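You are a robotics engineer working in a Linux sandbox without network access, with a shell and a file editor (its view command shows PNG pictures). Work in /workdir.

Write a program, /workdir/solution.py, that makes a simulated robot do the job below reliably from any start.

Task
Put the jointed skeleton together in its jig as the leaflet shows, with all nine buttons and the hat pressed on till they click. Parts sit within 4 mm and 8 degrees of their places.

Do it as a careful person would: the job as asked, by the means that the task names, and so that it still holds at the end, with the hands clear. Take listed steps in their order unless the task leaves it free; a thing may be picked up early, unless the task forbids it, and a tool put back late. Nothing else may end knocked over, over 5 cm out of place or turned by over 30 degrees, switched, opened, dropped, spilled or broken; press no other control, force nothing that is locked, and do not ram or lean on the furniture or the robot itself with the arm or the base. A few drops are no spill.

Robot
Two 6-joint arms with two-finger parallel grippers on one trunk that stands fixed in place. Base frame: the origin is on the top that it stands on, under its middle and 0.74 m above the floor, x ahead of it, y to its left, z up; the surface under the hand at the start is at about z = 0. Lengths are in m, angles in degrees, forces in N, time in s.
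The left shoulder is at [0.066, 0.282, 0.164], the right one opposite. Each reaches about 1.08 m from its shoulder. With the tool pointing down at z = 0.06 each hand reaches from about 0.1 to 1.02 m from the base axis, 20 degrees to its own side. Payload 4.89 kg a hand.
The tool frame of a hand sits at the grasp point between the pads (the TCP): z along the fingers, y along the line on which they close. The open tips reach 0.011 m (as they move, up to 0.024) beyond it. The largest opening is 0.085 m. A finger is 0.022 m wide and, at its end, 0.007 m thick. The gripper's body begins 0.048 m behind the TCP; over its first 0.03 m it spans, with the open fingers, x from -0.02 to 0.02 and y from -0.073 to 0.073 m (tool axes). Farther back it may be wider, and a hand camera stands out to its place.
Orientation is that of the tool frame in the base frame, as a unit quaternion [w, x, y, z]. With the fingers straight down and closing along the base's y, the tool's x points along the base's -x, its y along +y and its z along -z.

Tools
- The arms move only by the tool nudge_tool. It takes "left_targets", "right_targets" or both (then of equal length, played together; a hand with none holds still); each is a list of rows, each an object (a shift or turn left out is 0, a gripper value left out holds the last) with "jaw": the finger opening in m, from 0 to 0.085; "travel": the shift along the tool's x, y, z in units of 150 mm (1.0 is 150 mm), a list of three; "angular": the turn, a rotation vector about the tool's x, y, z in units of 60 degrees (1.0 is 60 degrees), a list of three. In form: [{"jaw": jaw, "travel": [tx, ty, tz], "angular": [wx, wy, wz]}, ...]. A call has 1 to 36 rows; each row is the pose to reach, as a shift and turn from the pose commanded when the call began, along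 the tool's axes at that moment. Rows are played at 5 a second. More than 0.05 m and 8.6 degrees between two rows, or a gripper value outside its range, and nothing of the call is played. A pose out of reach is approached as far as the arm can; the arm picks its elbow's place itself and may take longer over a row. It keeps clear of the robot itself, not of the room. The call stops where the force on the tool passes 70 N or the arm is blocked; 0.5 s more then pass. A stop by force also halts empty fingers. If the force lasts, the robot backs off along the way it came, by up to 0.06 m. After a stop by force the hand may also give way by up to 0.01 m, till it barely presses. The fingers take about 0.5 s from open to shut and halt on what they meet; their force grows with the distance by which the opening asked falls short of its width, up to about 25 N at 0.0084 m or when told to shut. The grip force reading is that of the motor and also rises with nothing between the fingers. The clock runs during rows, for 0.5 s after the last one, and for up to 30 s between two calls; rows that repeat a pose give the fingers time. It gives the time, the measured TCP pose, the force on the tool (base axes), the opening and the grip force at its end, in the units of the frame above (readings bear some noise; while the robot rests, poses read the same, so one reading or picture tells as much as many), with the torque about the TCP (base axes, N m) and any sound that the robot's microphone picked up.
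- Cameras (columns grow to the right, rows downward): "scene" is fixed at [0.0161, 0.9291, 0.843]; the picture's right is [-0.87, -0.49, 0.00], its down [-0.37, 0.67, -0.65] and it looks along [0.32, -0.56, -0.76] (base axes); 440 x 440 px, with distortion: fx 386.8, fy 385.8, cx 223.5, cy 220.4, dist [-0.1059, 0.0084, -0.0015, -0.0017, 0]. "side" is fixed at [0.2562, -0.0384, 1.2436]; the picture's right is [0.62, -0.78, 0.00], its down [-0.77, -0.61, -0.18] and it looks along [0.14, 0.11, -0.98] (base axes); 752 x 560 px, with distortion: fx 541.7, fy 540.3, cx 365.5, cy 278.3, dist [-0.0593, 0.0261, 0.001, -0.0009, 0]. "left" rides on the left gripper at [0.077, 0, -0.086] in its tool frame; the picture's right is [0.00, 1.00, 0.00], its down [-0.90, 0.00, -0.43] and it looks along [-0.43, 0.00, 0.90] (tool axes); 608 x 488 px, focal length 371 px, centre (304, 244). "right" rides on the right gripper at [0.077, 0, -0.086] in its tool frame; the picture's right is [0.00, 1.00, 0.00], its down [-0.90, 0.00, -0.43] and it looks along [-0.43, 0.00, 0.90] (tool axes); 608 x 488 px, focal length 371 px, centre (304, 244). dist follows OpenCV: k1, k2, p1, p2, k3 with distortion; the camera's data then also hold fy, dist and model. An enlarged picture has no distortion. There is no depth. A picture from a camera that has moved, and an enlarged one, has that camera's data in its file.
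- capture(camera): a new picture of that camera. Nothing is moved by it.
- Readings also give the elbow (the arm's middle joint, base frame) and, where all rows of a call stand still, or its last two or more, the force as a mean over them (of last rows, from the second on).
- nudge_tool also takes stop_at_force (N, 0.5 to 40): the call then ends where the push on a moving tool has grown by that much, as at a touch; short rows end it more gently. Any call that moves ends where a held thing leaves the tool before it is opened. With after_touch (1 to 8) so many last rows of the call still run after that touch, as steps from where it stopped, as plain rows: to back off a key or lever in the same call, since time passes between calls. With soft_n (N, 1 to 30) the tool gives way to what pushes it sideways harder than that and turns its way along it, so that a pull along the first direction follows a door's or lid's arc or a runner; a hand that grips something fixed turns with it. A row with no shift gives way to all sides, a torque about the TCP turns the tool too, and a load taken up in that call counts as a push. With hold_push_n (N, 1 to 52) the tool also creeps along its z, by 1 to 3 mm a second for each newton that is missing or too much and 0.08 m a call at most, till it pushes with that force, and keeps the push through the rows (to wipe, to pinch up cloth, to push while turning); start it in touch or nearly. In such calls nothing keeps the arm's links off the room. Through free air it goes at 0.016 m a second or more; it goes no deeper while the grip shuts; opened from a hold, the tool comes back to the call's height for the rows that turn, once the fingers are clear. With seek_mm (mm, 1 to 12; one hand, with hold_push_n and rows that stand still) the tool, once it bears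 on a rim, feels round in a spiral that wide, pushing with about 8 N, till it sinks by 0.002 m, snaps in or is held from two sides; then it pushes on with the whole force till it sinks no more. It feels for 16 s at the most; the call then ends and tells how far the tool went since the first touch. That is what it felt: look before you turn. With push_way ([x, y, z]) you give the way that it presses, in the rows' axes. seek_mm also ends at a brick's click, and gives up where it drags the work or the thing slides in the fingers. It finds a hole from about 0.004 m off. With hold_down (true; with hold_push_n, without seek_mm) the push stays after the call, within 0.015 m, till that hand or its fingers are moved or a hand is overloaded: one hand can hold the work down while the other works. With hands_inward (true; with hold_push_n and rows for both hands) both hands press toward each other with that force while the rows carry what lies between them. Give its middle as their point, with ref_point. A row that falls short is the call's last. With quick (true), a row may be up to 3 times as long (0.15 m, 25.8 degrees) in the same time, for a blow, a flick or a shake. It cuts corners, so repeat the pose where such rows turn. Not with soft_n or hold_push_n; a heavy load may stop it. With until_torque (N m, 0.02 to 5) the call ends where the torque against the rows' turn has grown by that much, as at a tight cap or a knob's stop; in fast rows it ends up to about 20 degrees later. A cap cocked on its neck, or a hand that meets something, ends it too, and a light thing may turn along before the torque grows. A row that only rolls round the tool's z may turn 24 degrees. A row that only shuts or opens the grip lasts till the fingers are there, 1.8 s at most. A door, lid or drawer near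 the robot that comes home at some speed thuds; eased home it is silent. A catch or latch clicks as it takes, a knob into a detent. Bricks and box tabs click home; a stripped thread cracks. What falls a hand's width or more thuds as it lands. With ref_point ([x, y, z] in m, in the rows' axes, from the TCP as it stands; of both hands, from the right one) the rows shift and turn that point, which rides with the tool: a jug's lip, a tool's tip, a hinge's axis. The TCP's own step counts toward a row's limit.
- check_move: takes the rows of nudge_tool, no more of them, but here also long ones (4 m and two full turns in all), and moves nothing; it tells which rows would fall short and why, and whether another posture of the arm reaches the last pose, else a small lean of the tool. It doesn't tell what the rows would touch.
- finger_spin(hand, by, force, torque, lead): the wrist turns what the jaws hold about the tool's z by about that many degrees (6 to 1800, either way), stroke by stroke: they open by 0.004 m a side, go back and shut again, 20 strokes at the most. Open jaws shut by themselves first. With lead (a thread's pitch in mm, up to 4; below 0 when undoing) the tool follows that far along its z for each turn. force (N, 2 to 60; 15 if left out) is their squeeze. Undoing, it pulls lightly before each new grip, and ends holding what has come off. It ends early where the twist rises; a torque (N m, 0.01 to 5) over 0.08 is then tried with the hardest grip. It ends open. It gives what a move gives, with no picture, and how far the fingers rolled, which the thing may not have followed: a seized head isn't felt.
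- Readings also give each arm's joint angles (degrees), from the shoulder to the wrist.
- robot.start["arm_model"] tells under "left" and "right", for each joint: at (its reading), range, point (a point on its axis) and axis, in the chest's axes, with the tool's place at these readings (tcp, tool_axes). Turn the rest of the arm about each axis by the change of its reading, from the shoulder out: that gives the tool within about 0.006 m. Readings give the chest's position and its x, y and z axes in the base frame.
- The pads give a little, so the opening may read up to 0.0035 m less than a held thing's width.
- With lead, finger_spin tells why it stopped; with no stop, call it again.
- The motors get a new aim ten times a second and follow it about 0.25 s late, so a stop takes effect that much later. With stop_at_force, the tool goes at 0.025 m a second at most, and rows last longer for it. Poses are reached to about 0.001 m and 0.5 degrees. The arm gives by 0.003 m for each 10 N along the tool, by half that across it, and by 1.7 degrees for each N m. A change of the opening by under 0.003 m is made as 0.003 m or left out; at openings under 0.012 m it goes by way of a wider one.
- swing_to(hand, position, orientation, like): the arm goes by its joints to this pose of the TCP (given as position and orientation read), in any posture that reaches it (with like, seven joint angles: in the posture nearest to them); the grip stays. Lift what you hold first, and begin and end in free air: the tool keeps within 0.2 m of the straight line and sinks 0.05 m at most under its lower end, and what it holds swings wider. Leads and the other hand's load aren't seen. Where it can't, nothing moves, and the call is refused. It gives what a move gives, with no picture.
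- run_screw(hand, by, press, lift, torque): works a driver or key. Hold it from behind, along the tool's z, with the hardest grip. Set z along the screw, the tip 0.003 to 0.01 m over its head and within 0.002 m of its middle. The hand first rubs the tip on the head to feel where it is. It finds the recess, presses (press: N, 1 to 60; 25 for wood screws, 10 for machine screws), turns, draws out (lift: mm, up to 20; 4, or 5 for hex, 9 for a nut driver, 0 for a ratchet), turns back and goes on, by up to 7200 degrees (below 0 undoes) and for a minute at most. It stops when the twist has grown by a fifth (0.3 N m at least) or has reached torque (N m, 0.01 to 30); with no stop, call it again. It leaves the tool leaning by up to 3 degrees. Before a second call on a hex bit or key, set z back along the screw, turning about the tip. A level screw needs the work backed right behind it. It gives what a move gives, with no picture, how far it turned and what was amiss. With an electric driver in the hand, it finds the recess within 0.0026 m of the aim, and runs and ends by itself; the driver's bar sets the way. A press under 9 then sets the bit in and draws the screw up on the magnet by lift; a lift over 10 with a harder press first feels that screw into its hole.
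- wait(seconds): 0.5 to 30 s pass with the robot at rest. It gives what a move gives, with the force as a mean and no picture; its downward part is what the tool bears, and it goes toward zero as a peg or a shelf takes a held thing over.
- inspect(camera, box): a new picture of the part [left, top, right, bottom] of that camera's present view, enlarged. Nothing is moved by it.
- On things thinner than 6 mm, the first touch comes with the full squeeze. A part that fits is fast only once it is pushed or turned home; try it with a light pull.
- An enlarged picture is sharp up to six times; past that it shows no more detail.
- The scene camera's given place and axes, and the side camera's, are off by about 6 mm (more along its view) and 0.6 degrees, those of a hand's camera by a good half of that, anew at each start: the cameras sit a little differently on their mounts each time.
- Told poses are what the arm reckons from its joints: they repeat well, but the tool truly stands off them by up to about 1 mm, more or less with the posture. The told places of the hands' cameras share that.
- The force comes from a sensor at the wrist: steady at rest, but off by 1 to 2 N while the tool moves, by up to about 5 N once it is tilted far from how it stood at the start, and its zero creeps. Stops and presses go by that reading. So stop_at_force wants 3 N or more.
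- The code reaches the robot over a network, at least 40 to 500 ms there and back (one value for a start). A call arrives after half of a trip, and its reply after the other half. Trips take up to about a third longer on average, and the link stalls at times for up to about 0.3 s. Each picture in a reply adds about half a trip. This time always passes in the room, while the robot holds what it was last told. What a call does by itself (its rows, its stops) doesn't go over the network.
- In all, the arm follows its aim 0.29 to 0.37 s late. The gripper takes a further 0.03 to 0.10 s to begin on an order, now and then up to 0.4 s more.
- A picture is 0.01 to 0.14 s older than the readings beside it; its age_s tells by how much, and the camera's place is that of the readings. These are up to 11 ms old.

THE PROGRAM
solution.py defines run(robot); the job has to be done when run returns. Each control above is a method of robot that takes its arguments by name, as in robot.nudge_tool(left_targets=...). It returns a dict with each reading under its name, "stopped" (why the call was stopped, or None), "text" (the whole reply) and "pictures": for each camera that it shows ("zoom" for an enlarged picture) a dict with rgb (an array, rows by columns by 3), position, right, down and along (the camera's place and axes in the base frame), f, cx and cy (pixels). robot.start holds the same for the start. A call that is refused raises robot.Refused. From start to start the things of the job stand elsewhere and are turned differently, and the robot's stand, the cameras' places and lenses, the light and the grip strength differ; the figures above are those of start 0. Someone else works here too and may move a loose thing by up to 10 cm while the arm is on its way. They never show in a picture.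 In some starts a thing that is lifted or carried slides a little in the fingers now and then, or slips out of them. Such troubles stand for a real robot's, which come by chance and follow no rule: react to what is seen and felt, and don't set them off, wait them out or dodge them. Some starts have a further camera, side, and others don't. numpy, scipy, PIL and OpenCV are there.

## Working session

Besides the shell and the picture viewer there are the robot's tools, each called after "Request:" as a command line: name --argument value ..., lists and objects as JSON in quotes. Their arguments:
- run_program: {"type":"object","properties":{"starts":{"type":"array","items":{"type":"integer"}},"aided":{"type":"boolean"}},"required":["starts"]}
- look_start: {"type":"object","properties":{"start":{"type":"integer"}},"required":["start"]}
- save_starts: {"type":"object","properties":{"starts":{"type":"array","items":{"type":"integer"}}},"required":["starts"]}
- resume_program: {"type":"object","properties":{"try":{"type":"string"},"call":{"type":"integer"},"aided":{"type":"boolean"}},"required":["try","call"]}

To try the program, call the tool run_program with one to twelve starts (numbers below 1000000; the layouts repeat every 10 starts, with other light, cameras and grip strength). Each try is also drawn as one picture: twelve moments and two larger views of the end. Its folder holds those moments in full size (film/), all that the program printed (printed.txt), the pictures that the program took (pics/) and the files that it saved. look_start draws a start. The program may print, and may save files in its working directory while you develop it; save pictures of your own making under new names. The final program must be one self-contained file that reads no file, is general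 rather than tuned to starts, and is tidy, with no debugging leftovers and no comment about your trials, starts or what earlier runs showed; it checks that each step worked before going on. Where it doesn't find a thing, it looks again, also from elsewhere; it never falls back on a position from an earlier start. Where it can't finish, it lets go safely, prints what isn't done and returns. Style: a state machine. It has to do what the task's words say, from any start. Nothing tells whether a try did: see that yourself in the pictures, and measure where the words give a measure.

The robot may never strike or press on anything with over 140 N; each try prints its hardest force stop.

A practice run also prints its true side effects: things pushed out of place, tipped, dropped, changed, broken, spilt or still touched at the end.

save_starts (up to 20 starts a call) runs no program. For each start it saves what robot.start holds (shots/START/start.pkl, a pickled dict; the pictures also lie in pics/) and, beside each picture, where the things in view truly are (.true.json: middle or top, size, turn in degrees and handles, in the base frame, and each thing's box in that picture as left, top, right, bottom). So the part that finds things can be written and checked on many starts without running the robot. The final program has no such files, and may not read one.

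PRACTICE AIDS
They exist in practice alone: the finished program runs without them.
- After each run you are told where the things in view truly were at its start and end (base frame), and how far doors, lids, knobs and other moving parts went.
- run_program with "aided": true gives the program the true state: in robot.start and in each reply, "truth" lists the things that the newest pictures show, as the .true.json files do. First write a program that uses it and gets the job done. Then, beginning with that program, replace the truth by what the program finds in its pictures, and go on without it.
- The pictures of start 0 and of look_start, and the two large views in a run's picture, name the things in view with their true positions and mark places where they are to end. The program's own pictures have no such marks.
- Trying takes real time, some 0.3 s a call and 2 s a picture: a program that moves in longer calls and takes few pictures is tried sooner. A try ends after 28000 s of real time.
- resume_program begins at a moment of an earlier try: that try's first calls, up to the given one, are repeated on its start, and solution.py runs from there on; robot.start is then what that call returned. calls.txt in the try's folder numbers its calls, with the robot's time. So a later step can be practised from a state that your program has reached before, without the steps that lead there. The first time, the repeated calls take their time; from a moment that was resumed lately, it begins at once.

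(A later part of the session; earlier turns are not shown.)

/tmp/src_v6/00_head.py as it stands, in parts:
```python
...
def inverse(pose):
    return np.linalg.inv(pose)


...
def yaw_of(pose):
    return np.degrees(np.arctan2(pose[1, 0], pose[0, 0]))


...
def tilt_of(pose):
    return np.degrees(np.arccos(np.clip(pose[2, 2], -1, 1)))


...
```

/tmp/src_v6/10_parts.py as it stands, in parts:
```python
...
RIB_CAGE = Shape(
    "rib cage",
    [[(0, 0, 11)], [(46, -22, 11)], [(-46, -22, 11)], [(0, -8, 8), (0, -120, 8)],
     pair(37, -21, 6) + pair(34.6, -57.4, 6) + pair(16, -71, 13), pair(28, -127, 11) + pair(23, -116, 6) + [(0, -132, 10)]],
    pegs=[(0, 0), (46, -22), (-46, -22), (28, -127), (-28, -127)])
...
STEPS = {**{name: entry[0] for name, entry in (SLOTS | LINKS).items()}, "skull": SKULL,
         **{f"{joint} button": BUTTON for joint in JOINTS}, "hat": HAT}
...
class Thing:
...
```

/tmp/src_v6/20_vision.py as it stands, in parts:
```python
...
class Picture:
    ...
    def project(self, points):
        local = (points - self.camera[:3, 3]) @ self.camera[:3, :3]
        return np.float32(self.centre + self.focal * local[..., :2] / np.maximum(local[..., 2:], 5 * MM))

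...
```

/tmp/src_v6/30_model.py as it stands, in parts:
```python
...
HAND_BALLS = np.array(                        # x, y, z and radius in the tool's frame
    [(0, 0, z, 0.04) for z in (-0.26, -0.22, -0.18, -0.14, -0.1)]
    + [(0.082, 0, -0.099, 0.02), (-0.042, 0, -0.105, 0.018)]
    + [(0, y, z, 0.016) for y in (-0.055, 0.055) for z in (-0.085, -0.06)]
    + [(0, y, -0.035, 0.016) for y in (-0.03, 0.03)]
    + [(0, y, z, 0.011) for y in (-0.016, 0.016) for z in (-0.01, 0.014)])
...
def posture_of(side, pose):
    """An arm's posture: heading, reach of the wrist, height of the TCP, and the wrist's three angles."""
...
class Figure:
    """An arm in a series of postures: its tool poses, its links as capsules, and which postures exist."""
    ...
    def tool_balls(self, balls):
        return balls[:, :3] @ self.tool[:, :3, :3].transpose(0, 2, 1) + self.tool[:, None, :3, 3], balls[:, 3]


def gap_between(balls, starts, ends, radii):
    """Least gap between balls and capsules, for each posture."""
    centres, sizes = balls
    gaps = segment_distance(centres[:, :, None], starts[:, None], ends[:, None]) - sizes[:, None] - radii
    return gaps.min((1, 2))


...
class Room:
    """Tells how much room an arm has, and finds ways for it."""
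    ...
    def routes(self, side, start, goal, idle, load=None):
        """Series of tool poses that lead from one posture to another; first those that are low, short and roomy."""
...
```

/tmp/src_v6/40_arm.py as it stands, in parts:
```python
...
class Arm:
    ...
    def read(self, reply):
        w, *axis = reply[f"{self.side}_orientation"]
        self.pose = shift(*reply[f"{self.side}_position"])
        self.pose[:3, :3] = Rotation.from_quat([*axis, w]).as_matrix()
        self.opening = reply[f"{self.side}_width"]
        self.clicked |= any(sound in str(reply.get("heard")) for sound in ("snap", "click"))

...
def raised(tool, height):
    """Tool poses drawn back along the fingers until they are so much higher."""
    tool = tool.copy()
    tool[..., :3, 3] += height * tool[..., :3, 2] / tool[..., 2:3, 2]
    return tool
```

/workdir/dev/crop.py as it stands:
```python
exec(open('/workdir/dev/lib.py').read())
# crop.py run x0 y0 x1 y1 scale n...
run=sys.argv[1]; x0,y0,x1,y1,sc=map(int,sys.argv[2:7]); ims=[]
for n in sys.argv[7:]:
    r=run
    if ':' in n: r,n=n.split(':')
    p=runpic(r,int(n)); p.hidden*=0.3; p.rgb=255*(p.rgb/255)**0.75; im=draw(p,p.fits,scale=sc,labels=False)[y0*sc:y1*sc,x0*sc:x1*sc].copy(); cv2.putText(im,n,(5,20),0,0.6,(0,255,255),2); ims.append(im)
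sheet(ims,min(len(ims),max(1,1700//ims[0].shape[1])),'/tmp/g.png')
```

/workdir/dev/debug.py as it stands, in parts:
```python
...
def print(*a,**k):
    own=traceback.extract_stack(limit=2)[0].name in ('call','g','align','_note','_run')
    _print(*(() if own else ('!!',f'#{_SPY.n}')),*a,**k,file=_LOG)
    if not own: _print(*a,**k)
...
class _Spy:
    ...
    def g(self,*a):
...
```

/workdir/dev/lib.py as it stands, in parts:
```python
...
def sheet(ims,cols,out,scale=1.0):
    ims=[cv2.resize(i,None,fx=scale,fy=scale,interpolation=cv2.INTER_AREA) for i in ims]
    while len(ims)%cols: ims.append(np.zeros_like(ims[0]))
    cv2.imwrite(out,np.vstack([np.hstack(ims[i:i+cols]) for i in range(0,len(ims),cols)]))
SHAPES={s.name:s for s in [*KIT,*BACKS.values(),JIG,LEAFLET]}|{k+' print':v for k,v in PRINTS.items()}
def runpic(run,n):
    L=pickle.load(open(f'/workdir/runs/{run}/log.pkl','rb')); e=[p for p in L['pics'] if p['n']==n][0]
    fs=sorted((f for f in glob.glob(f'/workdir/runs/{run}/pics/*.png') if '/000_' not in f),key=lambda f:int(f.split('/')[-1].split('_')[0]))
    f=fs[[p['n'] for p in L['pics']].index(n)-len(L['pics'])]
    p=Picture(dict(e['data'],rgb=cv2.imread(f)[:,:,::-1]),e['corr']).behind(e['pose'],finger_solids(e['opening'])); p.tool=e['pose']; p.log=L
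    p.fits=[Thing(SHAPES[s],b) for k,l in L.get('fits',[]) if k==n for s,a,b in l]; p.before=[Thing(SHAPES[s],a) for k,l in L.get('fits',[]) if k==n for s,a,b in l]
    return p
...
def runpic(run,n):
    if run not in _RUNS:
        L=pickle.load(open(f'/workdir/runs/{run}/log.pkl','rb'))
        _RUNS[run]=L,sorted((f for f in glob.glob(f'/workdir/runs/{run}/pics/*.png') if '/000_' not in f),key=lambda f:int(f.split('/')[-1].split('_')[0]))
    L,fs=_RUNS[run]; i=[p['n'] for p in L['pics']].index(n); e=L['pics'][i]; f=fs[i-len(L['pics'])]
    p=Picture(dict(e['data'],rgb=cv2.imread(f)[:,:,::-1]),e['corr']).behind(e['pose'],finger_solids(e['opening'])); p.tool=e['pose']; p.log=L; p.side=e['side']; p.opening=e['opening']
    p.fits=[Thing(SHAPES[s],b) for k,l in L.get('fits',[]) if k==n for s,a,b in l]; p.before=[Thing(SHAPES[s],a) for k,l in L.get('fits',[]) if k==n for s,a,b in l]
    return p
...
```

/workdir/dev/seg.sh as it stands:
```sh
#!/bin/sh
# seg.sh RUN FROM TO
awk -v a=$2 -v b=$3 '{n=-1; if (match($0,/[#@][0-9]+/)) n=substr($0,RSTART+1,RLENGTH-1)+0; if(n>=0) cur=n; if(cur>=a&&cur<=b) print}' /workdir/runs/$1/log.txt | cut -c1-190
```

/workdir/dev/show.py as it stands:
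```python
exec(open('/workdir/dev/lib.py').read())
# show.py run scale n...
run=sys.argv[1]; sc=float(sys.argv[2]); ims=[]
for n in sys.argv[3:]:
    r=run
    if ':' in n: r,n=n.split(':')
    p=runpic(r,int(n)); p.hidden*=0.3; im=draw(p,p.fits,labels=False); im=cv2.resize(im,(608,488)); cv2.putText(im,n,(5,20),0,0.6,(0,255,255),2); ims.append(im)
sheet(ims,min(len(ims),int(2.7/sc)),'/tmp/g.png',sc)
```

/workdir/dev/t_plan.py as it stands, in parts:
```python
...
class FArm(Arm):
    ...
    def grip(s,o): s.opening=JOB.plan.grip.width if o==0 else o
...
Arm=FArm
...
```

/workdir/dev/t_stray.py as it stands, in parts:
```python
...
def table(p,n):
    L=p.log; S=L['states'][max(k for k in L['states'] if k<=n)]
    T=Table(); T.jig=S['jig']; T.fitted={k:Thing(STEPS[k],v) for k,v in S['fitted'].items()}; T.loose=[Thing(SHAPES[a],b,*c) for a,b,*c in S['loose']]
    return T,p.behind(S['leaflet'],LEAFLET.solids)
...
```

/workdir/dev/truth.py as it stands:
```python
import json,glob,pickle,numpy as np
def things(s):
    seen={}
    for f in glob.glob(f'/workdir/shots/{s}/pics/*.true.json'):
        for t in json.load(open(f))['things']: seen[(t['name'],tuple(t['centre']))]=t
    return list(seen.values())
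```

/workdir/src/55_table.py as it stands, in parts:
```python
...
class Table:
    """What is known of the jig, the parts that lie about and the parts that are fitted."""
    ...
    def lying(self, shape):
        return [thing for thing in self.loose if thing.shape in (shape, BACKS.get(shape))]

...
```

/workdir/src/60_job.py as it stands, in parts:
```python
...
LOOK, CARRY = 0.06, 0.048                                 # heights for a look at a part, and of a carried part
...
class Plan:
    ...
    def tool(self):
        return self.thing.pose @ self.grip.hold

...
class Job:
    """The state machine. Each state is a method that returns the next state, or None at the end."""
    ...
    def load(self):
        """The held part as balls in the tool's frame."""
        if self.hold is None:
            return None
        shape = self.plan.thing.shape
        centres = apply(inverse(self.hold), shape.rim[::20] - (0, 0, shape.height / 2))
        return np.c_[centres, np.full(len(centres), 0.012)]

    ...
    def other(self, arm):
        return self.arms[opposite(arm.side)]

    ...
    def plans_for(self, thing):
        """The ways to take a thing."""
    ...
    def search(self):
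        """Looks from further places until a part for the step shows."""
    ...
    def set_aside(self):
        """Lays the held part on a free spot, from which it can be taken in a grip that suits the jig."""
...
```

View /tmp/g.png

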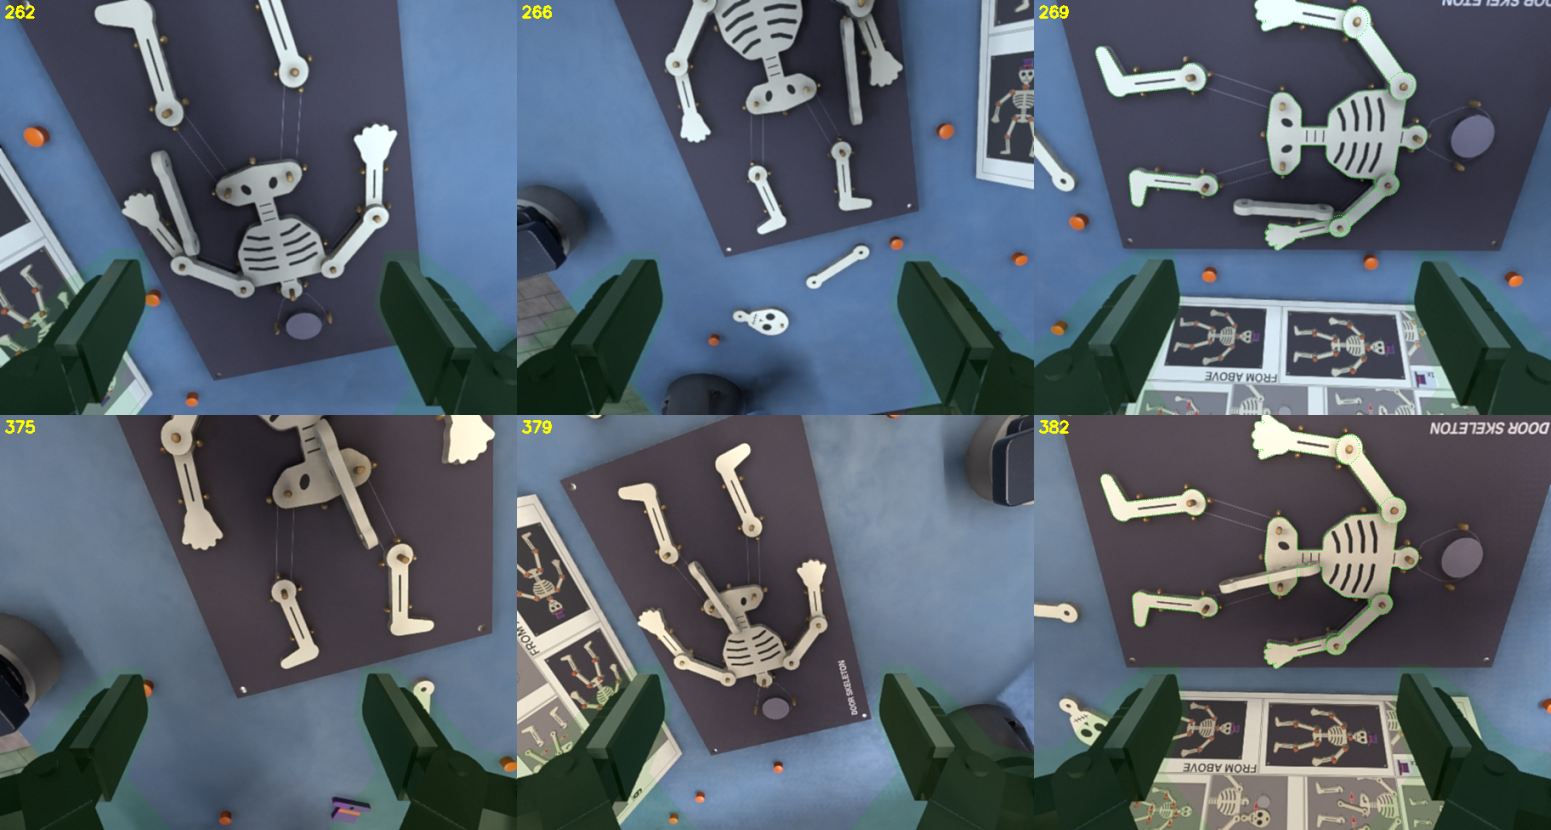

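```bash
cd /workdir; python3 - <<'E'
import pickle
L=pickle.load(open(f'runs/038_start103/log.pkl','rb')); print([p['n'] for p in L['pics'] if 60<p['n']<130])
E
python3 dev/show.py 038_start103 0.85 79 101 105
```

```text
[62, 65, 69, 79, 100, 101, 105, 108, 127]
```

View /tmp/g.png

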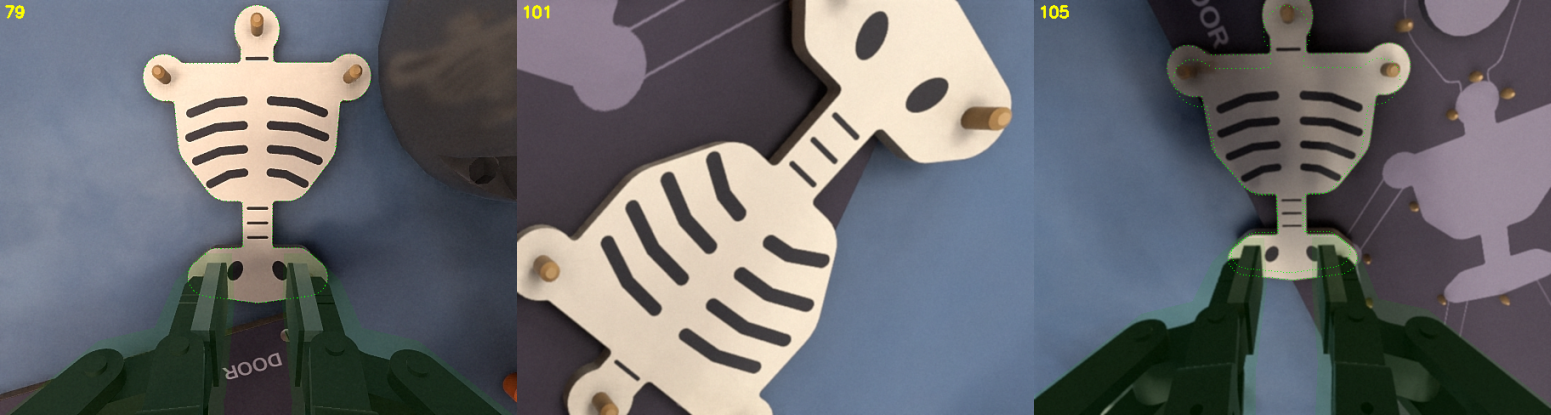

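```bash
cd /workdir; cat dev/t_plan.py | head -40; cat > dev/t_route.py <<'E'
exec(open('/workdir/dev/lib.py').read())
def offline(run,n):
    L=pickle.load(open(f'/workdir/runs/{run}/log.pkl','rb')); S=L['states'][n]
    job=Job.__new__(Job); job.room=Room(); job.room.leaflet=S['leaflet']; job.room.wall=S['wall']; T=job.table=Table()
    T.jig=S['jig']; T.extent=S['extent']; T.fitted={k:Thing(STEPS[k],v) for k,v in S['fitted'].items()}; T.loose=[Thing(SHAPES[a],b,*c) for a,b,*c in S['loose']]
    job.arms={}; job.failed=[]; job.hold=None; job.routes=[]
    for s in ('left','right'):
        a=Arm.__new__(Arm); a.side=s; a.aim=a.pose=S['aim'][s]; a.allows=lambda p:True
        def follow(poses,jaw=None,a=a): job.routes.append((a.side,np.array(poses))); a.aim=a.pose=poses[-1]
        a.follow=follow; a.feel=lambda *x:None; a.grip=lambda *x:None; a.opening=0.016; job.arms[s]=a
    job.arm=job.arms[S['side']]; job.step=next(s for s in STEPS if s not in T.fitted)
    return job
E
python3 - <<'E'
exec(open('/workdir/dev/t_route.py').read())
np.set_printoptions(precision=0,suppress=True,linewidth=200)
job=offline('038_start103',69)
th=job.table.lying(RIB_CAGE)[0]
pl=sorted(job.plans_for(th),key=lambda p:p.cost)
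for p in pl[:6]: print(p.arm.side,p.offers,round(180-tilt_of(p.grip.hold)),p.idle[0],round(p.cost,1))
p=[p for p in pl if p.offers==0 and abs(180-tilt_of(p.grip.hold)-15)<1][0]
job.plan=p; job.arm=p.arm; job.hold=p.grip.hold; job.table.loose.remove(th); job.table.vacated.append(th)
o=job.other(p.arm); o.aim=Figure(o.side,p.idle).tool[0]
p.arm.aim=p.arm.pose=raised(p.tool,CARRY); load=job.load
job.set_aside()
s,R=job.routes[0]; P=posture_of(s,R); arm=Figure(s,P); other=Figure('left',p.idle); balls=arm.tool_balls(load); hand=arm.tool_balls(HAND_BALLS)
print(other.starts[0]*1e3,other.ends[0]*1e3)
for i in range(len(R)):
    part=R[i]@inverse(p.grip.hold)
    print(i+1,R[i][:3,3]*1e3,'neck',part[:3,3]*1e3,'yaw %.0f tilt %.0f'%(yaw_of(part),tilt_of(part)),'load-sh %.0f'%(1e3*gap_between((balls[0][i:i+1],balls[1]),*other.shoulder)[0]),'hand-other %.0f'%(1e3*gap_between((hand[0][i:i+1],hand[1]),other.starts,other.ends,other.radii)[0]))
E
```

```text
exec(open('/workdir/dev/lib.py').read())
# dry run of the planner on known and random layouts
class Fake:
    Refused=KeyError
class FArm(Arm):
    def __init__(s,robot,side):
        s.side=side; s.aim=s.pose=Figure(side,RESTS[0]).tool[0]; s.opening=0.085; s.clicked=False; s.rows=0; s.high=0
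    def allows(s,p): return True
    def play(s,poses,jaw=None,**o):
        s.aim=s.pose=poses[-1]; s.rows+=len(poses)
        if JOB.hold is not None: s.high=max(s.high,max(p[2,3] for p in poses))
    def grip(s,o): s.opening=JOB.plan.grip.width if o==0 else o
    def feel(s,goal,force,stride=0): s.aim=s.pose=goal if JOB.hold is None else deeper(goal,-8*MM)
Arm=FArm
class Dry(Job):
    def begin(s): return s.choose
    def measure(s): s.measured=True; return s.choose
    def search(s):
        for t in s.table.lying(s.shape): s.notes.append(f'NOPLAN {s.step} {t.middle[:2].round(3)} y{yaw_of(t.pose):.0f}')
        s.table.fitted[s.step]=Thing(s.shape,s.table.seats(s.step)[0]); return s.choose
    def approach(s):
        p=s.plan
        if p.cost>9 or not p.offers: s.notes.append(f'{s.step}@{p.thing.middle[:2].round(2)}{p.arm.side[0]} l{180-tilt_of(p.grip.hold):.0f} c{p.cost:.0f}{"" if p.offers else "*"}')
        return s.grasp
    def sight(s):
        s.arm.aim=s.arm.pose=raised(s.seat@s.hold,LOOK); s.hold=None; s.table.fitted[s.step]=Thing(s.shape,s.seat); return s.choose
def dry(S,loose):
    global JOB
    JOB=j=Dry(Fake()); j.notes=[]; j.table.jig=S['jig']; j.room.leaflet=S['leaflet']; j.room.wall=S['wall']; j.table.loose=loose; j.table.extent=np.max([np.zeros(180)]+[t.extent for t in (j.table.plate,*loose)],0)
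    t0=time.time(); j.run(); print('   ',f'{time.time()-t0:.0f}s rows',sum(a.rows for a in j.arms.values()),'high',round(max(a.high for a in j.arms.values()),2),'; '.join(j.notes),flush=True)
LY=pickle.load(open('/tmp/layouts19.pkl','rb'))|pickle.load(open('/tmp/layouts.pkl','rb'))
def scatter(S,rng):
    loose=[]; plate=Thing(JIG_PLATE,S['jig'])
    for shape,count in KIT.items():
        for _ in range(count):
            while True:
                t=Thing(shape,flat(rng.uniform(0.08,S['wall']-0.07),rng.uniform(-0.7,0.7),0,rng.uniform(0,360))@shift(*-shape.middle[:2],0)); o=t.outline
                l=apply(inverse(S['leaflet']),o)
                if plate.gap(o).min()>0.012 and all(u.gap(o).min()>0.02 for u in loose) and np.hypot(o[:,0]-0.06,abs(o[:,1])-0.42).min()>0.093 and np.hypot(o[:,0],o[:,1]).min()>0.1 \
                   and (np.maximum(-l[:,0],abs(l[:,1])-0.213).min()>0.02) and o[:,0].max()<S['wall']-0.05 and o[:,0].min()>0.04: break
right 3 0 105.0 4.5
right 3 0 105.0 7.4
right 0 15 105.0 11.1
right 0 30 105.0 12.6
right 0 30 105.0 12.6
right 0 0 105.0 13.3
[[ 60. 420.   0.]
 [ 60. 420.  64.]
 [ 97. 430. 164.]
 [193. 456. 164.]
 [128. 271. 557.]
 [109. 265. 557.]
 [-12. 639. 562.]
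 [135. 658. 562.]
 [104. 773. 562.]] [[ 60. 420.  64.]
 [ 60. 420. 184.]
 [213. 461. 164.]
 [235. 299. 557.]
 [244. 302. 557.]
 [  7. 644. 562.]
 [130. 677. 562.]
 [104. 773. 562.]
 [104. 773. 390.]]
1 [121. 242.  76.] neck [ 31. 282.  46.] yaw 66 tilt 1 load-sh 9 hand-other 74
2 [125. 227.  76.] neck [ 41. 277.  45.] yaw 59 tilt 2 load-sh 20 hand-other 84
3 [129. 211.  75.] neck [ 51. 271.  44.] yaw 52 tilt 3 load-sh 34 hand-other 93
4 [132. 195.  75.] neck [ 62. 264.  43.] yaw 45 tilt 3 load-sh 50 hand-other 104
5 [135. 180.  75.] neck [ 74. 256.  42.] yaw 38 tilt 4 load-sh 68 hand-other 116
6 [138. 164.  75.] neck [ 87. 247.  42.] yaw 32 tilt 4 load-sh 79 hand-other 129
7 [140. 149.  75.] neck [100. 237.  42.] yaw 25 tilt 4 load-sh 90 hand-other 142
8 [143. 133.  75.] neck [114. 226.  42.] yaw 18 tilt 4 load-sh 103 hand-other 158
9 [145. 118.  75.] neck [127. 214.  43.] yaw 11 tilt 3 load-sh 119 hand-other 174
10 [147. 102.  75.] neck [141. 200.  44.] yaw 4 tilt 3 load-sh 136 hand-other 192
11 [148.  87.  75.] neck [154. 185.  45.] yaw -3 tilt 2 load-sh 156 hand-other 210
12 [149.  71.  75.] neck [167. 168.  46.] yaw -10 tilt 1 load-sh 176 hand-other 230
13 [150.  56.  75.] neck [180. 150.  48.] yaw -17 tilt 0 load-sh 192 hand-other 247
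14 [167.  88.  75.] neck [197. 182.  48.] yaw -17 tilt 0 load-sh 165 hand-other 215
15 [185. 120.  75.] neck [214. 215.  48.] yaw -17 tilt 0 load-sh 141 hand-other 184
16 [202. 152.  75.] neck [232. 247.  48.] yaw -17 tilt 0 load-sh 121 hand-other 154
17 [219. 184.  75.] neck [249. 279.  48.] yaw -17 tilt 0 load-sh 106 hand-other 127
18 [237. 217.  75.] neck [266. 311.  48.] yaw -17 tilt 0 load-sh 97 hand-other 102
19 [254. 249.  75.] neck [284. 344.  48.] yaw -17 tilt 0 load-sh 91 hand-other 81
20 [271. 281.  75.] neck [301. 376.  48.] yaw -17 tilt 0 load-sh 73 hand-other 66
21 [289. 313.  75.] neck [318. 408.  48.] yaw -17 tilt 0 load-sh 61 hand-other 52
22 [306. 346.  75.] neck [336. 440.  48.] yaw -17 tilt 0 load-sh 58 hand-other 34
```

```bash
cd /workdir; sh dev/seg.sh 038_start96 60 125 | cut -c1-170; echo; sh dev/seg.sh 038_start94 195 300 | grep -v "^ *short" | cut -c1-170 | grep -v "fit_or_askew\|sight/" 
```

```text
    pic#60 survey/leaflet: d=[0.38 0.19 1.59] rot=[-0.11 -0.05 -0.14] match=0.98 share=1.00
survey 168.1 413s jig (344.4,193.8,0.0 y0.1 t0.0) leaflet (524.5,94.1,0.0 y-1.4 t0.0) wall 0.7860000000000001 [('left', array([ 2.  ,  3.88,  0.26, -2.33, -2.67, -2.45]))
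  counts complete
[191.2s @70 425s] rib cage: right at (150.1,394.0,-0.0 y99.3 t0.0) offers=3 lean=0 w=16 idle=160.0 cost=5.4
    pic#77 approach/rib cage: d=[ 1.3   0.72 -0.2 ] rot=[-0.   -0.02 -0.11] match=0.96 share=0.59
    pic#77 approach/rib cage: d=[ 1.29  0.71 -0.2 ] rot=[-0.07 -0.07 -0.12] match=0.96 share=0.59
    #80 r n=5 [6] -> p=[247.1 409.4  25.2] F=[0.0, 0.0, 0.3] w=0.0227  
       short -0.1 side [0.05 0.08]
    pic#85 fit_or_askew/rib cage: d=[ 0.09  0.32 -0.43] rot=[ 0.17  0.48 -0.77] match=0.42 share=0.31
    pic#85 fit_or_askew/rib cage: d=[ 1.86 -0.33 -4.04] rot=[-1.03  2.24  1.18] match=0.54 share=0.32
!! #85 rib cage: the part doesn't lie right in the fingers
  #87 recover -> set_aside
    #91 r n=12 [3] -> p=[297.6 428.4  25.3] F=[0.2, 0.3, 0.7] w=0.016  STOP
       short 8.1 side [ 0.35 -0.64]
  #93 set_aside -> choose
[224.2s @93 456s] rib cage: right at (366.2,496.5,0.0 y-44.8 t0.0) offers=3 lean=0 w=16 idle=160.0 cost=3.7
    pic#97 approach/rib cage: d=[ 0.04 -1.02 -0.18] rot=[-0.   -0.01 -0.18] match=0.98 share=0.75
    pic#97 approach/rib cage: d=[ 0.05 -1.05 -0.21] rot=[-0.16 -0.05 -0.2 ] match=0.98 share=0.75
    #100 r n=5 [6] -> p=[297.3 428.6  25.2] F=[0.3, -0.1, 0.2] w=0.0227  
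       short -0.1 side [-0.29  0.08]
    pic#107 fit_or_askew/rib cage: d=[ 0.53 -0.27  0.3 ] rot=[ 0.18  0.07 -0.17] match=1.00 share=0.50
    pic#107 fit_or_askew/rib cage: d=[ 0.54 -0.26  0.24] rot=[ 0.22  0.09 -0.17] match=1.00 share=0.50
    pic#107 sight/assembly: d=[ 0.09  0.28 -0.  ] rot=[ 0.01 -0.06 -0.  ] match=0.94 share=0.31
    #109 r n=7 [7] -> p=[345.2  96.6  34.2] F=[-0.6, -0.6, 2.8] w=0.016  
       short 1.7 side [ 0.06 -0.15]
    pic#113 check/assembly: d=[ 0.29  0.06 -0.08] rot=[ 0.02 -0.05 -0.01] match=0.94 share=0.31
    pic#113 check/rib cage: d=[-0.18  0.06  0.08] rot=[-0.07 -0.08 -0.03] match=1.00 share=0.75
    pic#113 check/rib cage: d=[-0.18  0.07  0.  ] rot=[-0.   -0.01 -0.03] match=1.00 share=0.75
[262.5s @113 482s] left forearm: right at (297.8,-157.6,0.2 y-11.2 t0.0) offers=3 lean=0 w=14 idle=60.0 cost=0.6
    pic#119 approach/forearm: d=[ 0.03 -0.28 -0.42] rot=[-0.   -0.   -0.03] match=0.96 share=1.00
    pic#119 approach/forearm: d=[ 0.36 -0.28 -1.35] rot=[-0.3   0.67 -0.03] match=0.97 share=1.00
    #122 r n=5 [6] -> p=[ 293.3 -181.2   25.7] F=[0.1, -0.2, 0.2] w=0.02  
       short 0.4 side [ 0.47 -0.14]

    #197 l n=7 [7] -> p=[392.8 -40.   34. ] F=[-0.7, 1.1, 5.1] w=0.0134  
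    pic#201 check/assembly: d=[-0.74  1.   -0.38] rot=[-0.08 -0.03 -0.15] match=0.96 share=0.27
    pic#201 check/right shin: d=[-0.08  0.61 -0.28] rot=[-0.64  0.34  0.12] match=0.98 share=0.99
    pic#201 check/right shin: d=[-0.17  0.62 -0.  ] rot=[-0.   0.   0.1] match=0.98 share=0.99
    pic#204 remeasure/assembly: d=[0.89 0.66 0.3 ] rot=[-0.01  0.04 -0.16] match=0.99 share=0.99
  #204 measure -> choose
[366.9s @204 583s] left upper arm: left at (583.1,437.6,0.1 y151.8 t0.0) offers=3 lean=0 w=14 idle=60.0 cost=0.7
    pic#207 approach/upper arm: d=[1.02 0.77 0.12] rot=[-0.    0.   -0.24] match=1.00 share=1.00
    pic#207 approach/upper arm: d=[ 1.16  0.76 -0.3 ] rot=[-0.23  0.51 -0.23] match=1.00 share=1.00
    #213 l n=5 [6] -> p=[581.9 437.3  24.6] F=[0.1, -0.5, -0.3] w=0.0211  
    #220 l n=10 [7] -> p=[274.9 150.7  53.8] F=[-0.3, 0.1, -1.0] w=0.0134  STOP
!! #220 left upper arm: the part doesn't go down on its seat
  #222 recover -> carry
    #227 l n=10 [7] -> p=[275.5 150.9  53.9] F=[-0.4, -0.1, -0.3] w=0.0134  STOP
!! #227 left upper arm: the part doesn't go down on its seat
  #229 recover -> carry
    #237 l n=10 [7] -> p=[275.2 150.1  53.4] F=[-0.2, 0.1, -0.5] w=0.0134  STOP
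!! #237 left upper arm: the part doesn't go down on its seat
  #239 recover -> set_aside
    #243 l n=12 [3] -> p=[141.3 149.1  24.3] F=[-0.1, -0.1, -0.1] w=0.0134  STOP
  #245 set_aside -> choose
    pic#248 remeasure/assembly: d=[0.44 0.38 0.83] rot=[-0.11  0.08  0.04] match=0.93 share=0.99
  #248 measure -> choose
[419.4s @248 622s] left upper arm: left at (140.0,150.0,0.0 y131.5 t0.0) offers=3 lean=0 w=14 idle=60.0 cost=1.7
    pic#251 approach/upper arm: d=[0.1  0.96 0.04] rot=[ 0.    0.   -0.06] match=1.00 share=1.00
    pic#251 approach/upper arm: d=[ 0.22  0.96 -0.34] rot=[ 0.06  0.28 -0.06] match=1.00 share=1.00
    #257 l n=5 [6] -> p=[140.6 148.9  26.4] F=[0.1, -0.2, -0.2] w=0.0208  
    #265 l n=10 [7] -> p=[275.  149.8  43.3] F=[-0.1, -0.2, 0.1] w=0.0134  STOP
    pic#268 check/assembly: d=[-0.2   0.04  0.5 ] rot=[-0.01  0.02  0.04] match=0.97 share=0.47
    pic#268 check/upper arm: d=[ 0.58  0.44 -1.13] rot=[ 0.13  0.24 -0.49] match=0.93 share=1.00
    pic#268 check/upper arm: d=[ 0.06  0.43 -0.05] rot=[ 0.   -0.01 -0.47] match=0.93 share=1.00
    pic#271 remeasure/assembly: d=[0.47 0.03 0.57] rot=[-0.08  0.06  0.04] match=0.98 share=0.93
  #271 measure -> choose
[448.0s @271 641s] right upper arm: left at (157.7,-67.8,-0.0 y81.7 t0.0) offers=3 lean=0 w=14 idle=60.0 cost=0.8
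    pic#274 approach/upper arm: d=[0.5  0.74 0.15] rot=[-0.    0.01 -0.05] match=1.00 share=0.97
    pic#274 approach/upper arm: d=[ 0.66  0.73 -0.48] rot=[-0.17  0.54 -0.04] match=1.00 share=0.97
    #280 l n=5 [6] -> p=[157.8 -67.2  25.7] F=[0.0, -0.3, -0.2] w=0.0205  
    #287 l n=10 [7] -> p=[415.1 149.1  54.9] F=[-0.3, -0.2, -0.7] w=0.0134  STOP
!! #287 right upper arm: the part doesn't go down on its seat
  #289 recover -> carry
    #294 l n=10 [7] -> p=[415.3 149.   42.5] F=[-1.4, 0.2, 5.2] w=0.0134  
    pic#298 check/assembly: d=[-0.29 -0.26  0.09] rot=[0.   0.05 0.07] match=0.98 share=0.45
    pic#298 check/upper arm: d=[-0.23  0.14 -0.67] rot=[-0.15  0.47  0.11] match=0.96 share=0.99
    pic#298 check/upper arm: d=[-0.47  0.15  0.  ] rot=[-0.    0.    0.12] match=0.96 share=0.99
```

```bash
cd /workdir; python3 dev/show.py 038_start96 0.85 85 577 587 038_start94:218 038_start97:198 038_start93:195
```

```text
(no output)
```

View /tmp/g.png

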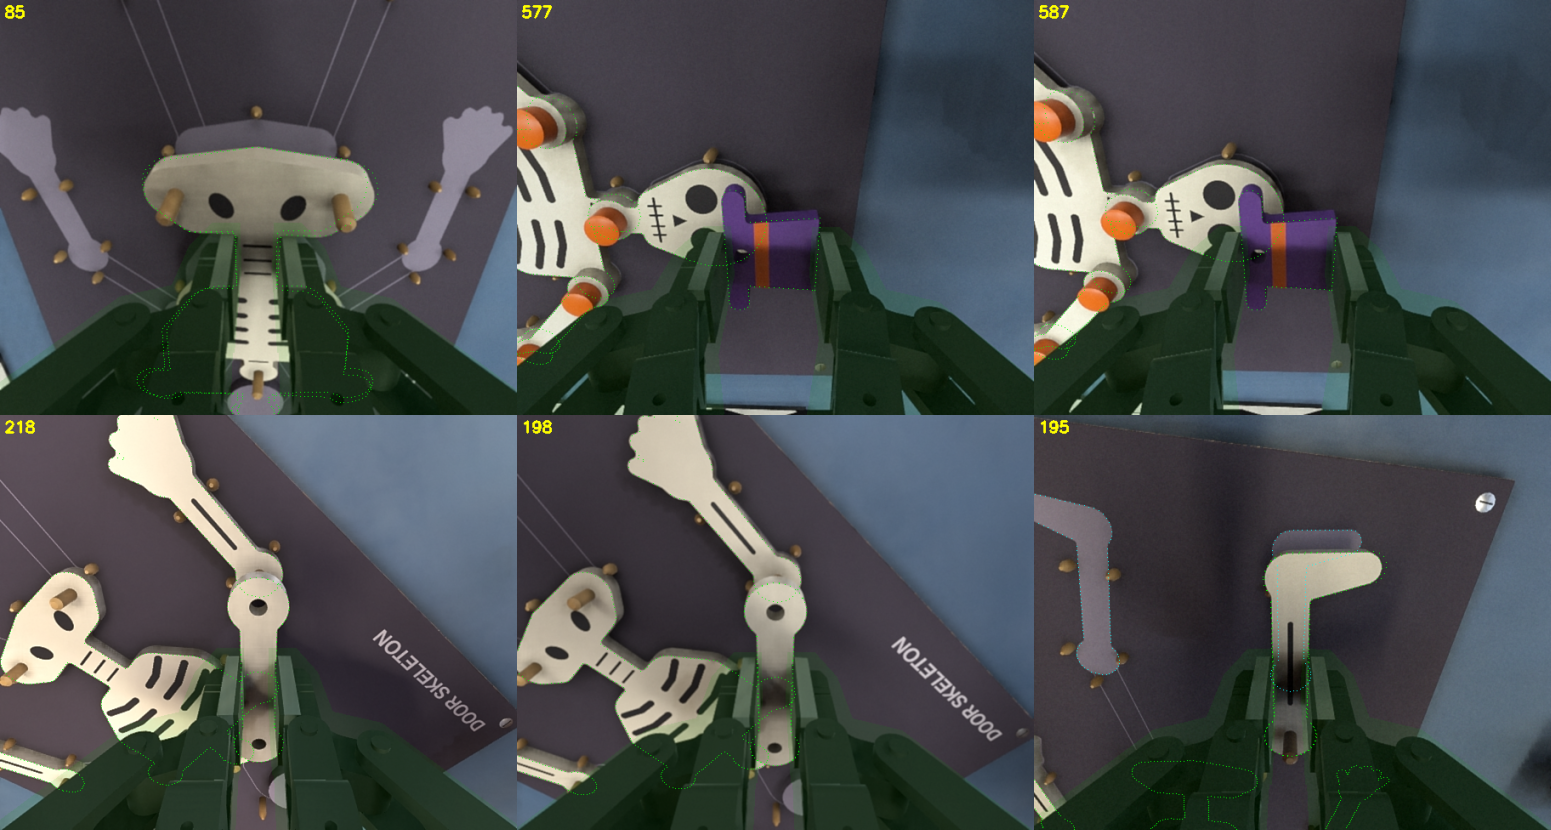

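```bash
cd /workdir; sh dev/seg.sh 038_start96 560 620 | cut -c1-150; python3 dev/crop.py 038_start96 200 190 400 390 4 577 587; grep -h "sight/hat" runs/03[28]*/log.txt | cut -c1-120
```

```text
    pic#561 remeasure/assembly: d=[0.58 1.05 0.34] rot=[-0.01  0.09  0.32] match=0.87 share=0.72
  #561 measure -> choose
[898.2s @561 1012s] hat: left at (296.4,-344.6,0.1 y146.2 t0.0) offers=3 lean=0 w=36 idle=160.0 cost=2.5
    pic#567 approach/hat: d=[ 0.18 -1.47  0.05] rot=[ 0.    0.01 -0.09] match=0.90 share=1.00
    pic#567 approach/hat: d=[-0.03 -1.41 -0.26] rot=[1.24 2.59 0.13] match=0.94 share=1.00
    #571 l n=5 [6] -> p=[ 290.5 -353.5   25. ] F=[0.5, -0.7, 0.2] w=0.0435  
       short 0.5 side [ 0.13 -0.13]
    pic#577 sight/hat: d=[2.59 0.33 0.01] rot=[0.25 0.12 0.19] match=0.83 share=0.60
    pic#577 sight/assembly: d=[0.38 0.5  0.51] rot=[-0.01  0.02  0.32] match=0.94 share=0.13
    #582 l n=6 [7] -> p=[346.2 273.5  54.4] F=[0.3, -0.5, -0.2] w=0.036  STOP
       short 7.0 side [-0.65  0.3 ]
!! #582 hat: the part doesn't go down on its seat
  #584 recover -> carry
    pic#587 sight/hat: d=[-0.25  0.42 -0.1 ] rot=[ 0.12 -0.   -0.02] match=0.86 share=0.61
    pic#587 sight/assembly: d=[0.25 0.3  0.75] rot=[-0.02  0.04  0.4 ] match=0.94 share=0.14
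    #592 l n=6 [7] -> p=[346.9 272.7  54.5] F=[0.4, -0.2, -0.1] w=0.036  STOP
       short 7.4 side [-0.08  0.41]
!! #592 hat: the part doesn't go down on its seat
  #594 recover -> carry
    pic#597 sight/hat: d=[ 0.05 -0.36 -0.09] rot=[-0.01  0.07 -0.01] match=0.83 share=0.60
    pic#597 sight/assembly: d=[ 0.14 -0.63  0.72] rot=[-0.01  0.02  0.44] match=0.77 share=0.14
    #602 l n=6 [7] -> p=[347.2 272.6  50.7] F=[-0.4, -0.4, -0.7] w=0.036 {'heard': 'snap'} STOP
       short 3.6 side [-0.09 -1.02]
    pic#605 check/assembly: d=[ 0.45 -0.33  0.2 ] rot=[-0.05 -0.01  0.36] match=0.77 share=0.21
    pic#605 check/hat: d=[ 0.15  0.23 -2.44] rot=[-1.77 -1.99 -0.21] match=0.86 share=1.00
    pic#605 check/hat: d=[-1.59  0.18 -0.04] rot=[-0.    0.   -0.06] match=0.84 share=1.00
!! #609 The skeleton is put together.
END clock 955.0 calls 609 pics 91 1065s
    pic#722 sight/hat: d=[1.04 0.32 0.02] rot=[ 0.52 -0.28  0.3 ] match=0.61 share=0.57
    pic#1102 sight/hat: d=[-0.3   0.31  0.06] rot=[ 0.39 -0.2  -0.19] match=0.74 share=0.55
    pic#545 sight/hat: d=[ 0.24  0.85 -0.2 ] rot=[ 0.39 -0.54 -0.33] match=0.90 share=0.59
    pic#727 sight/hat: d=[ 0.28 -0.14 -0.06] rot=[ 0.23 -0.33  0.74] match=0.76 share=0.55
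    pic#737 sight/hat: d=[ 0.1  -0.17 -0.02] rot=[ 0.04 -0.13 -0.  ] match=0.82 share=0.56
    pic#597 sight/hat: d=[-0.17 -0.11  0.22] rot=[-0.19  0.14  0.31] match=0.90 share=0.56
    pic#647 sight/hat: d=[-0.9  -0.67 -0.02] rot=[ 0.2  -0.34  0.06] match=0.78 share=0.55
    pic#558 sight/hat: d=[0.8  1.17 0.01] rot=[ 0.27 -0.29  0.72] match=0.69 share=0.58
    pic#612 sight/hat: d=[-0.64 -0.28  0.28] rot=[-0.    0.35 -0.08] match=0.93 share=0.56
    pic#849 sight/hat: d=[-0.53 -0.06  0.08] rot=[-0.47 -0.03  1.66] match=0.73 share=0.56
    pic#598 sight/hat: d=[ 0.53 -0.47 -0.08] rot=[ 0.19 -0.21  0.17] match=0.81 share=0.58
    pic#616 sight/hat: d=[-0.25  0.79 -0.02] rot=[ 0.08 -0.14  0.27] match=0.84 share=0.56
    pic#642 sight/hat: d=[-0.51 -0.02 -0.03] rot=[ 0.44 -0.35 -0.11] match=0.72 share=0.55
    pic#593 sight/hat: d=[ 0.06 -0.29  0.07] rot=[ 0.09  0.17 -0.2 ] match=0.83 share=0.55
    pic#758 sight/hat: d=[ 0.7   0.02 -0.12] rot=[ 0.33 -0.47  0.67] match=0.77 share=0.58
    pic#593 sight/hat: d=[-0.03 -0.73  0.22] rot=[ 0.32  0.34 -0.13] match=0.93 share=0.55
    pic#575 sight/hat: d=[-1.59  0.72  0.17] rot=[0.24 0.4  0.45] match=0.83 share=0.55
    pic#577 sight/hat: d=[2.59 0.33 0.01] rot=[0.25 0.12 0.19] match=0.83 share=0.60
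    pic#587 sight/hat: d=[-0.25  0.42 -0.1 ] rot=[ 0.12 -0.   -0.02] match=0.86 share=0.61
    pic#597 sight/hat: d=[ 0.05 -0.36 -0.09] rot=[-0.01  0.07 -0.01] match=0.83 share=0.60
    pic#592 sight/hat: d=[ 1.92 -0.16 -0.15] rot=[ 0.19 -0.42 -0.39] match=0.88 share=0.59
    pic#562 sight/hat: d=[-0.2   0.01  0.21] rot=[-0.2   0.13  0.19] match=0.87 share=0.55
    pic#552 sight/hat: d=[0.51 0.67 0.03] rot=[ 0.13 -0.26 -0.02] match=0.93 share=0.60
```

View /tmp/g.png

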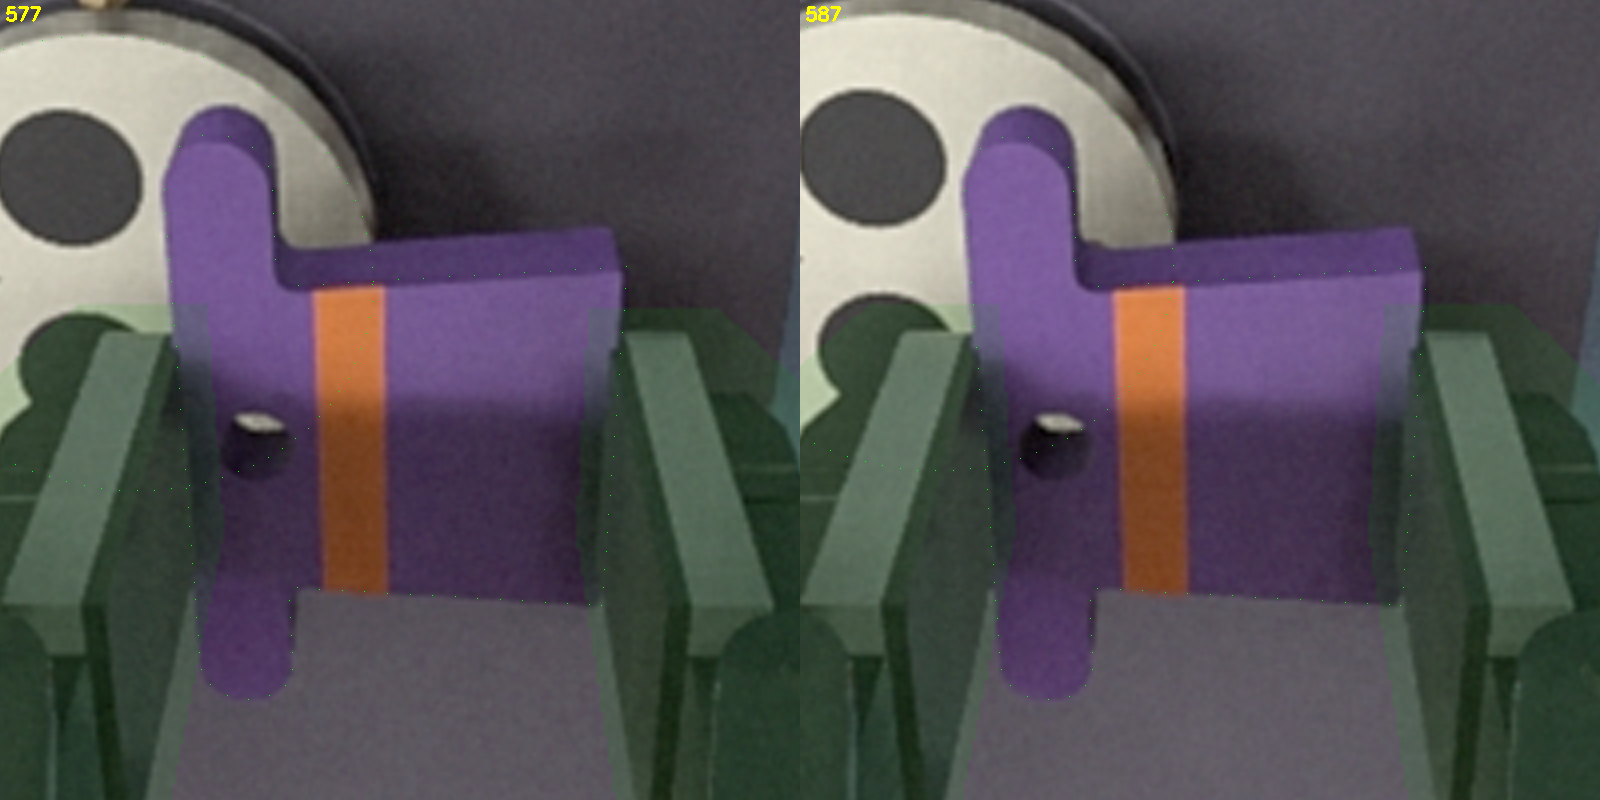

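```bash
cd /workdir; for s in 80 82 84; do echo == $s; grep "approach/button" runs/036_start$s/log.txt | awk '{n=$1; m=$(NF-1); if (n==p) {print n, q, m} p=n; q=m}' | sed 's/match=//g; s/pic//' | awk '$2<0.93 {printf "%s(%s,%s) ", $1,$2,$3}'; echo; grep "^!!" runs/036_start$s/log.txt | grep button | cut -c4-60 | head -14 | tr '\n' ';'; echo; done; python3 - <<'E'
import re,glob,collections
c=collections.Counter()
for f in glob.glob('/workdir/runs/03[28]*/log.txt'):
    seen=set()
    for l in open(f):
        m=re.search(r'pic#(\d+) approach/button: .*match=([\d.]+)',l)
        if m and m.group(1) not in seen: seen.add(m.group(1)); c[round(float(m.group(2))*50)/50]+=1
print(sorted(c.items()))
E
```

```text
== 80
#609(0.46,0.82) #616(0.62,1.00) #769(0.44,0.60) #780(0.44,0.72) #787(0.38,0.68) #852(0.44,0.94) #859(0.44,1.00) #882(0.26,0.32) #892(0.34,0.36) #957(0.42,0.90) #964(0.58,1.00) #988(0.32,0.32) 
#599 neck button: PRACTICE DROP;#628 neck button: stopped in row 10 (right hand): the hel;#692 right shoulder button: the part doesn't go down on i;#699 right shoulder button: the part doesn't go down on i;#709 right shoulder button: the part doesn't go down on i;#759 left elbow button: PRACTICE DROP;#773 left elbow button: the part is no longer where it wa;#842 right elbow button: PRACTICE DROP;#882 right elbow button: the part is no longer where it w;#896 right elbow button: the part is no longer where it w;#947 left hip button: PRACTICE DROP;#988 left hip button: the part is no longer where it was;#1014 left hip button: the part doesn't go down on its se;#1024 left hip button: the part doesn't go down on its se;
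== 82
#643(0.66,0.88) #650(0.48,1.00) #716(0.52,1.00) #723(0.40,1.00) #761(0.00,0.00) #843(0.46,0.48) #849(0.48,0.32) #856(0.64,0.52) #872(0.50,0.68) #890(0.58,0.36) #896(0.42,0.44) #903(0.32,0.46) #909(0.48,0.78) #927(0.40,0.44) #933(0.46,0.62) #943(0.46,0.50) #950(0.44,0.60) #971(0.42,0.50) #977(0.56,0.60) #987(0.44,0.42) 
#547 neck button: PRACTICE DROP;#633 left elbow button: PRACTICE DROP;#706 right elbow button: PRACTICE DROP;#761 left hip button: the part is no longer where it was;#843 right knee button: the part is no longer where it wa;#864 right knee button: the fingers didn't close on the p;#890 right knee button: the part is no longer where it wa;#903 right knee button: the part is no longer where it wa;#927 right knee button: the part is no longer where it wa;#937 right knee button: the part is no longer where it wa;#971 right knee button: the part is no longer where it wa;#981 right knee button: the part is no longer where it wa;#987 right knee button: the part is no longer where it wa;#989 Not done: right knee button, hat.;
== 84
#533(0.22,0.34) #543(0.40,0.50) #554(0.24,0.36) #584(0.22,0.34) #681(0.68,1.00) #688(0.56,1.00) 
#523 neck button: PRACTICE DROP;#537 neck button: the part is no longer where it was;#558 neck button: the part is no longer where it was;#667 right shoulder button: PRACTICE DROP;#719 right shoulder button: the part doesn't go down on i;#729 right shoulder button: the part doesn't go down on i;#739 right shoulder button: the part doesn't go down on i;#769 right shoulder button: the part doesn't go down on i;#779 right shoulder button: the part doesn't go down on i;#789 right shoulder button: the part doesn't go down on i;#817 right shoulder button: the part doesn't go down on i;#827 right shoulder button: the part doesn't go down on i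;#837 right shoulder button: the part doesn't go down on i;#865 right shoulder button: the part doesn't go down on i;
[(0.02, 1), (0.98, 1), (1.0, 219)]
```

```bash
cd /workdir; cat > /tmp/b.py <<'E'
exec(open('/workdir/dev/lib.py').read())
ims=[]
for r,ns in (('80',[609,616,769,780,852,859,882,957,964]),('82',[643,843,849,856,872,890,903,927,950]),('84',[533,543,554,681,688])):
    for n in ns:
        p=runpic('036_start'+r,n); c=p.project(p.fits[0].middle).astype(int); im=np.uint8(p.rgb[:,:,::-1]); im=cv2.copyMakeBorder(im,120,120,120,120,0)[c[1]:c[1]+240,c[0]:c[0]+240].copy()
        cv2.putText(im,f'{r}:{n}',(5,20),0,0.6,(0,255,255),2); ims.append(im)
sheet(ims,6,'/tmp/g.png')
E
python3 /tmp/b.py
```

```text
(no output)
```

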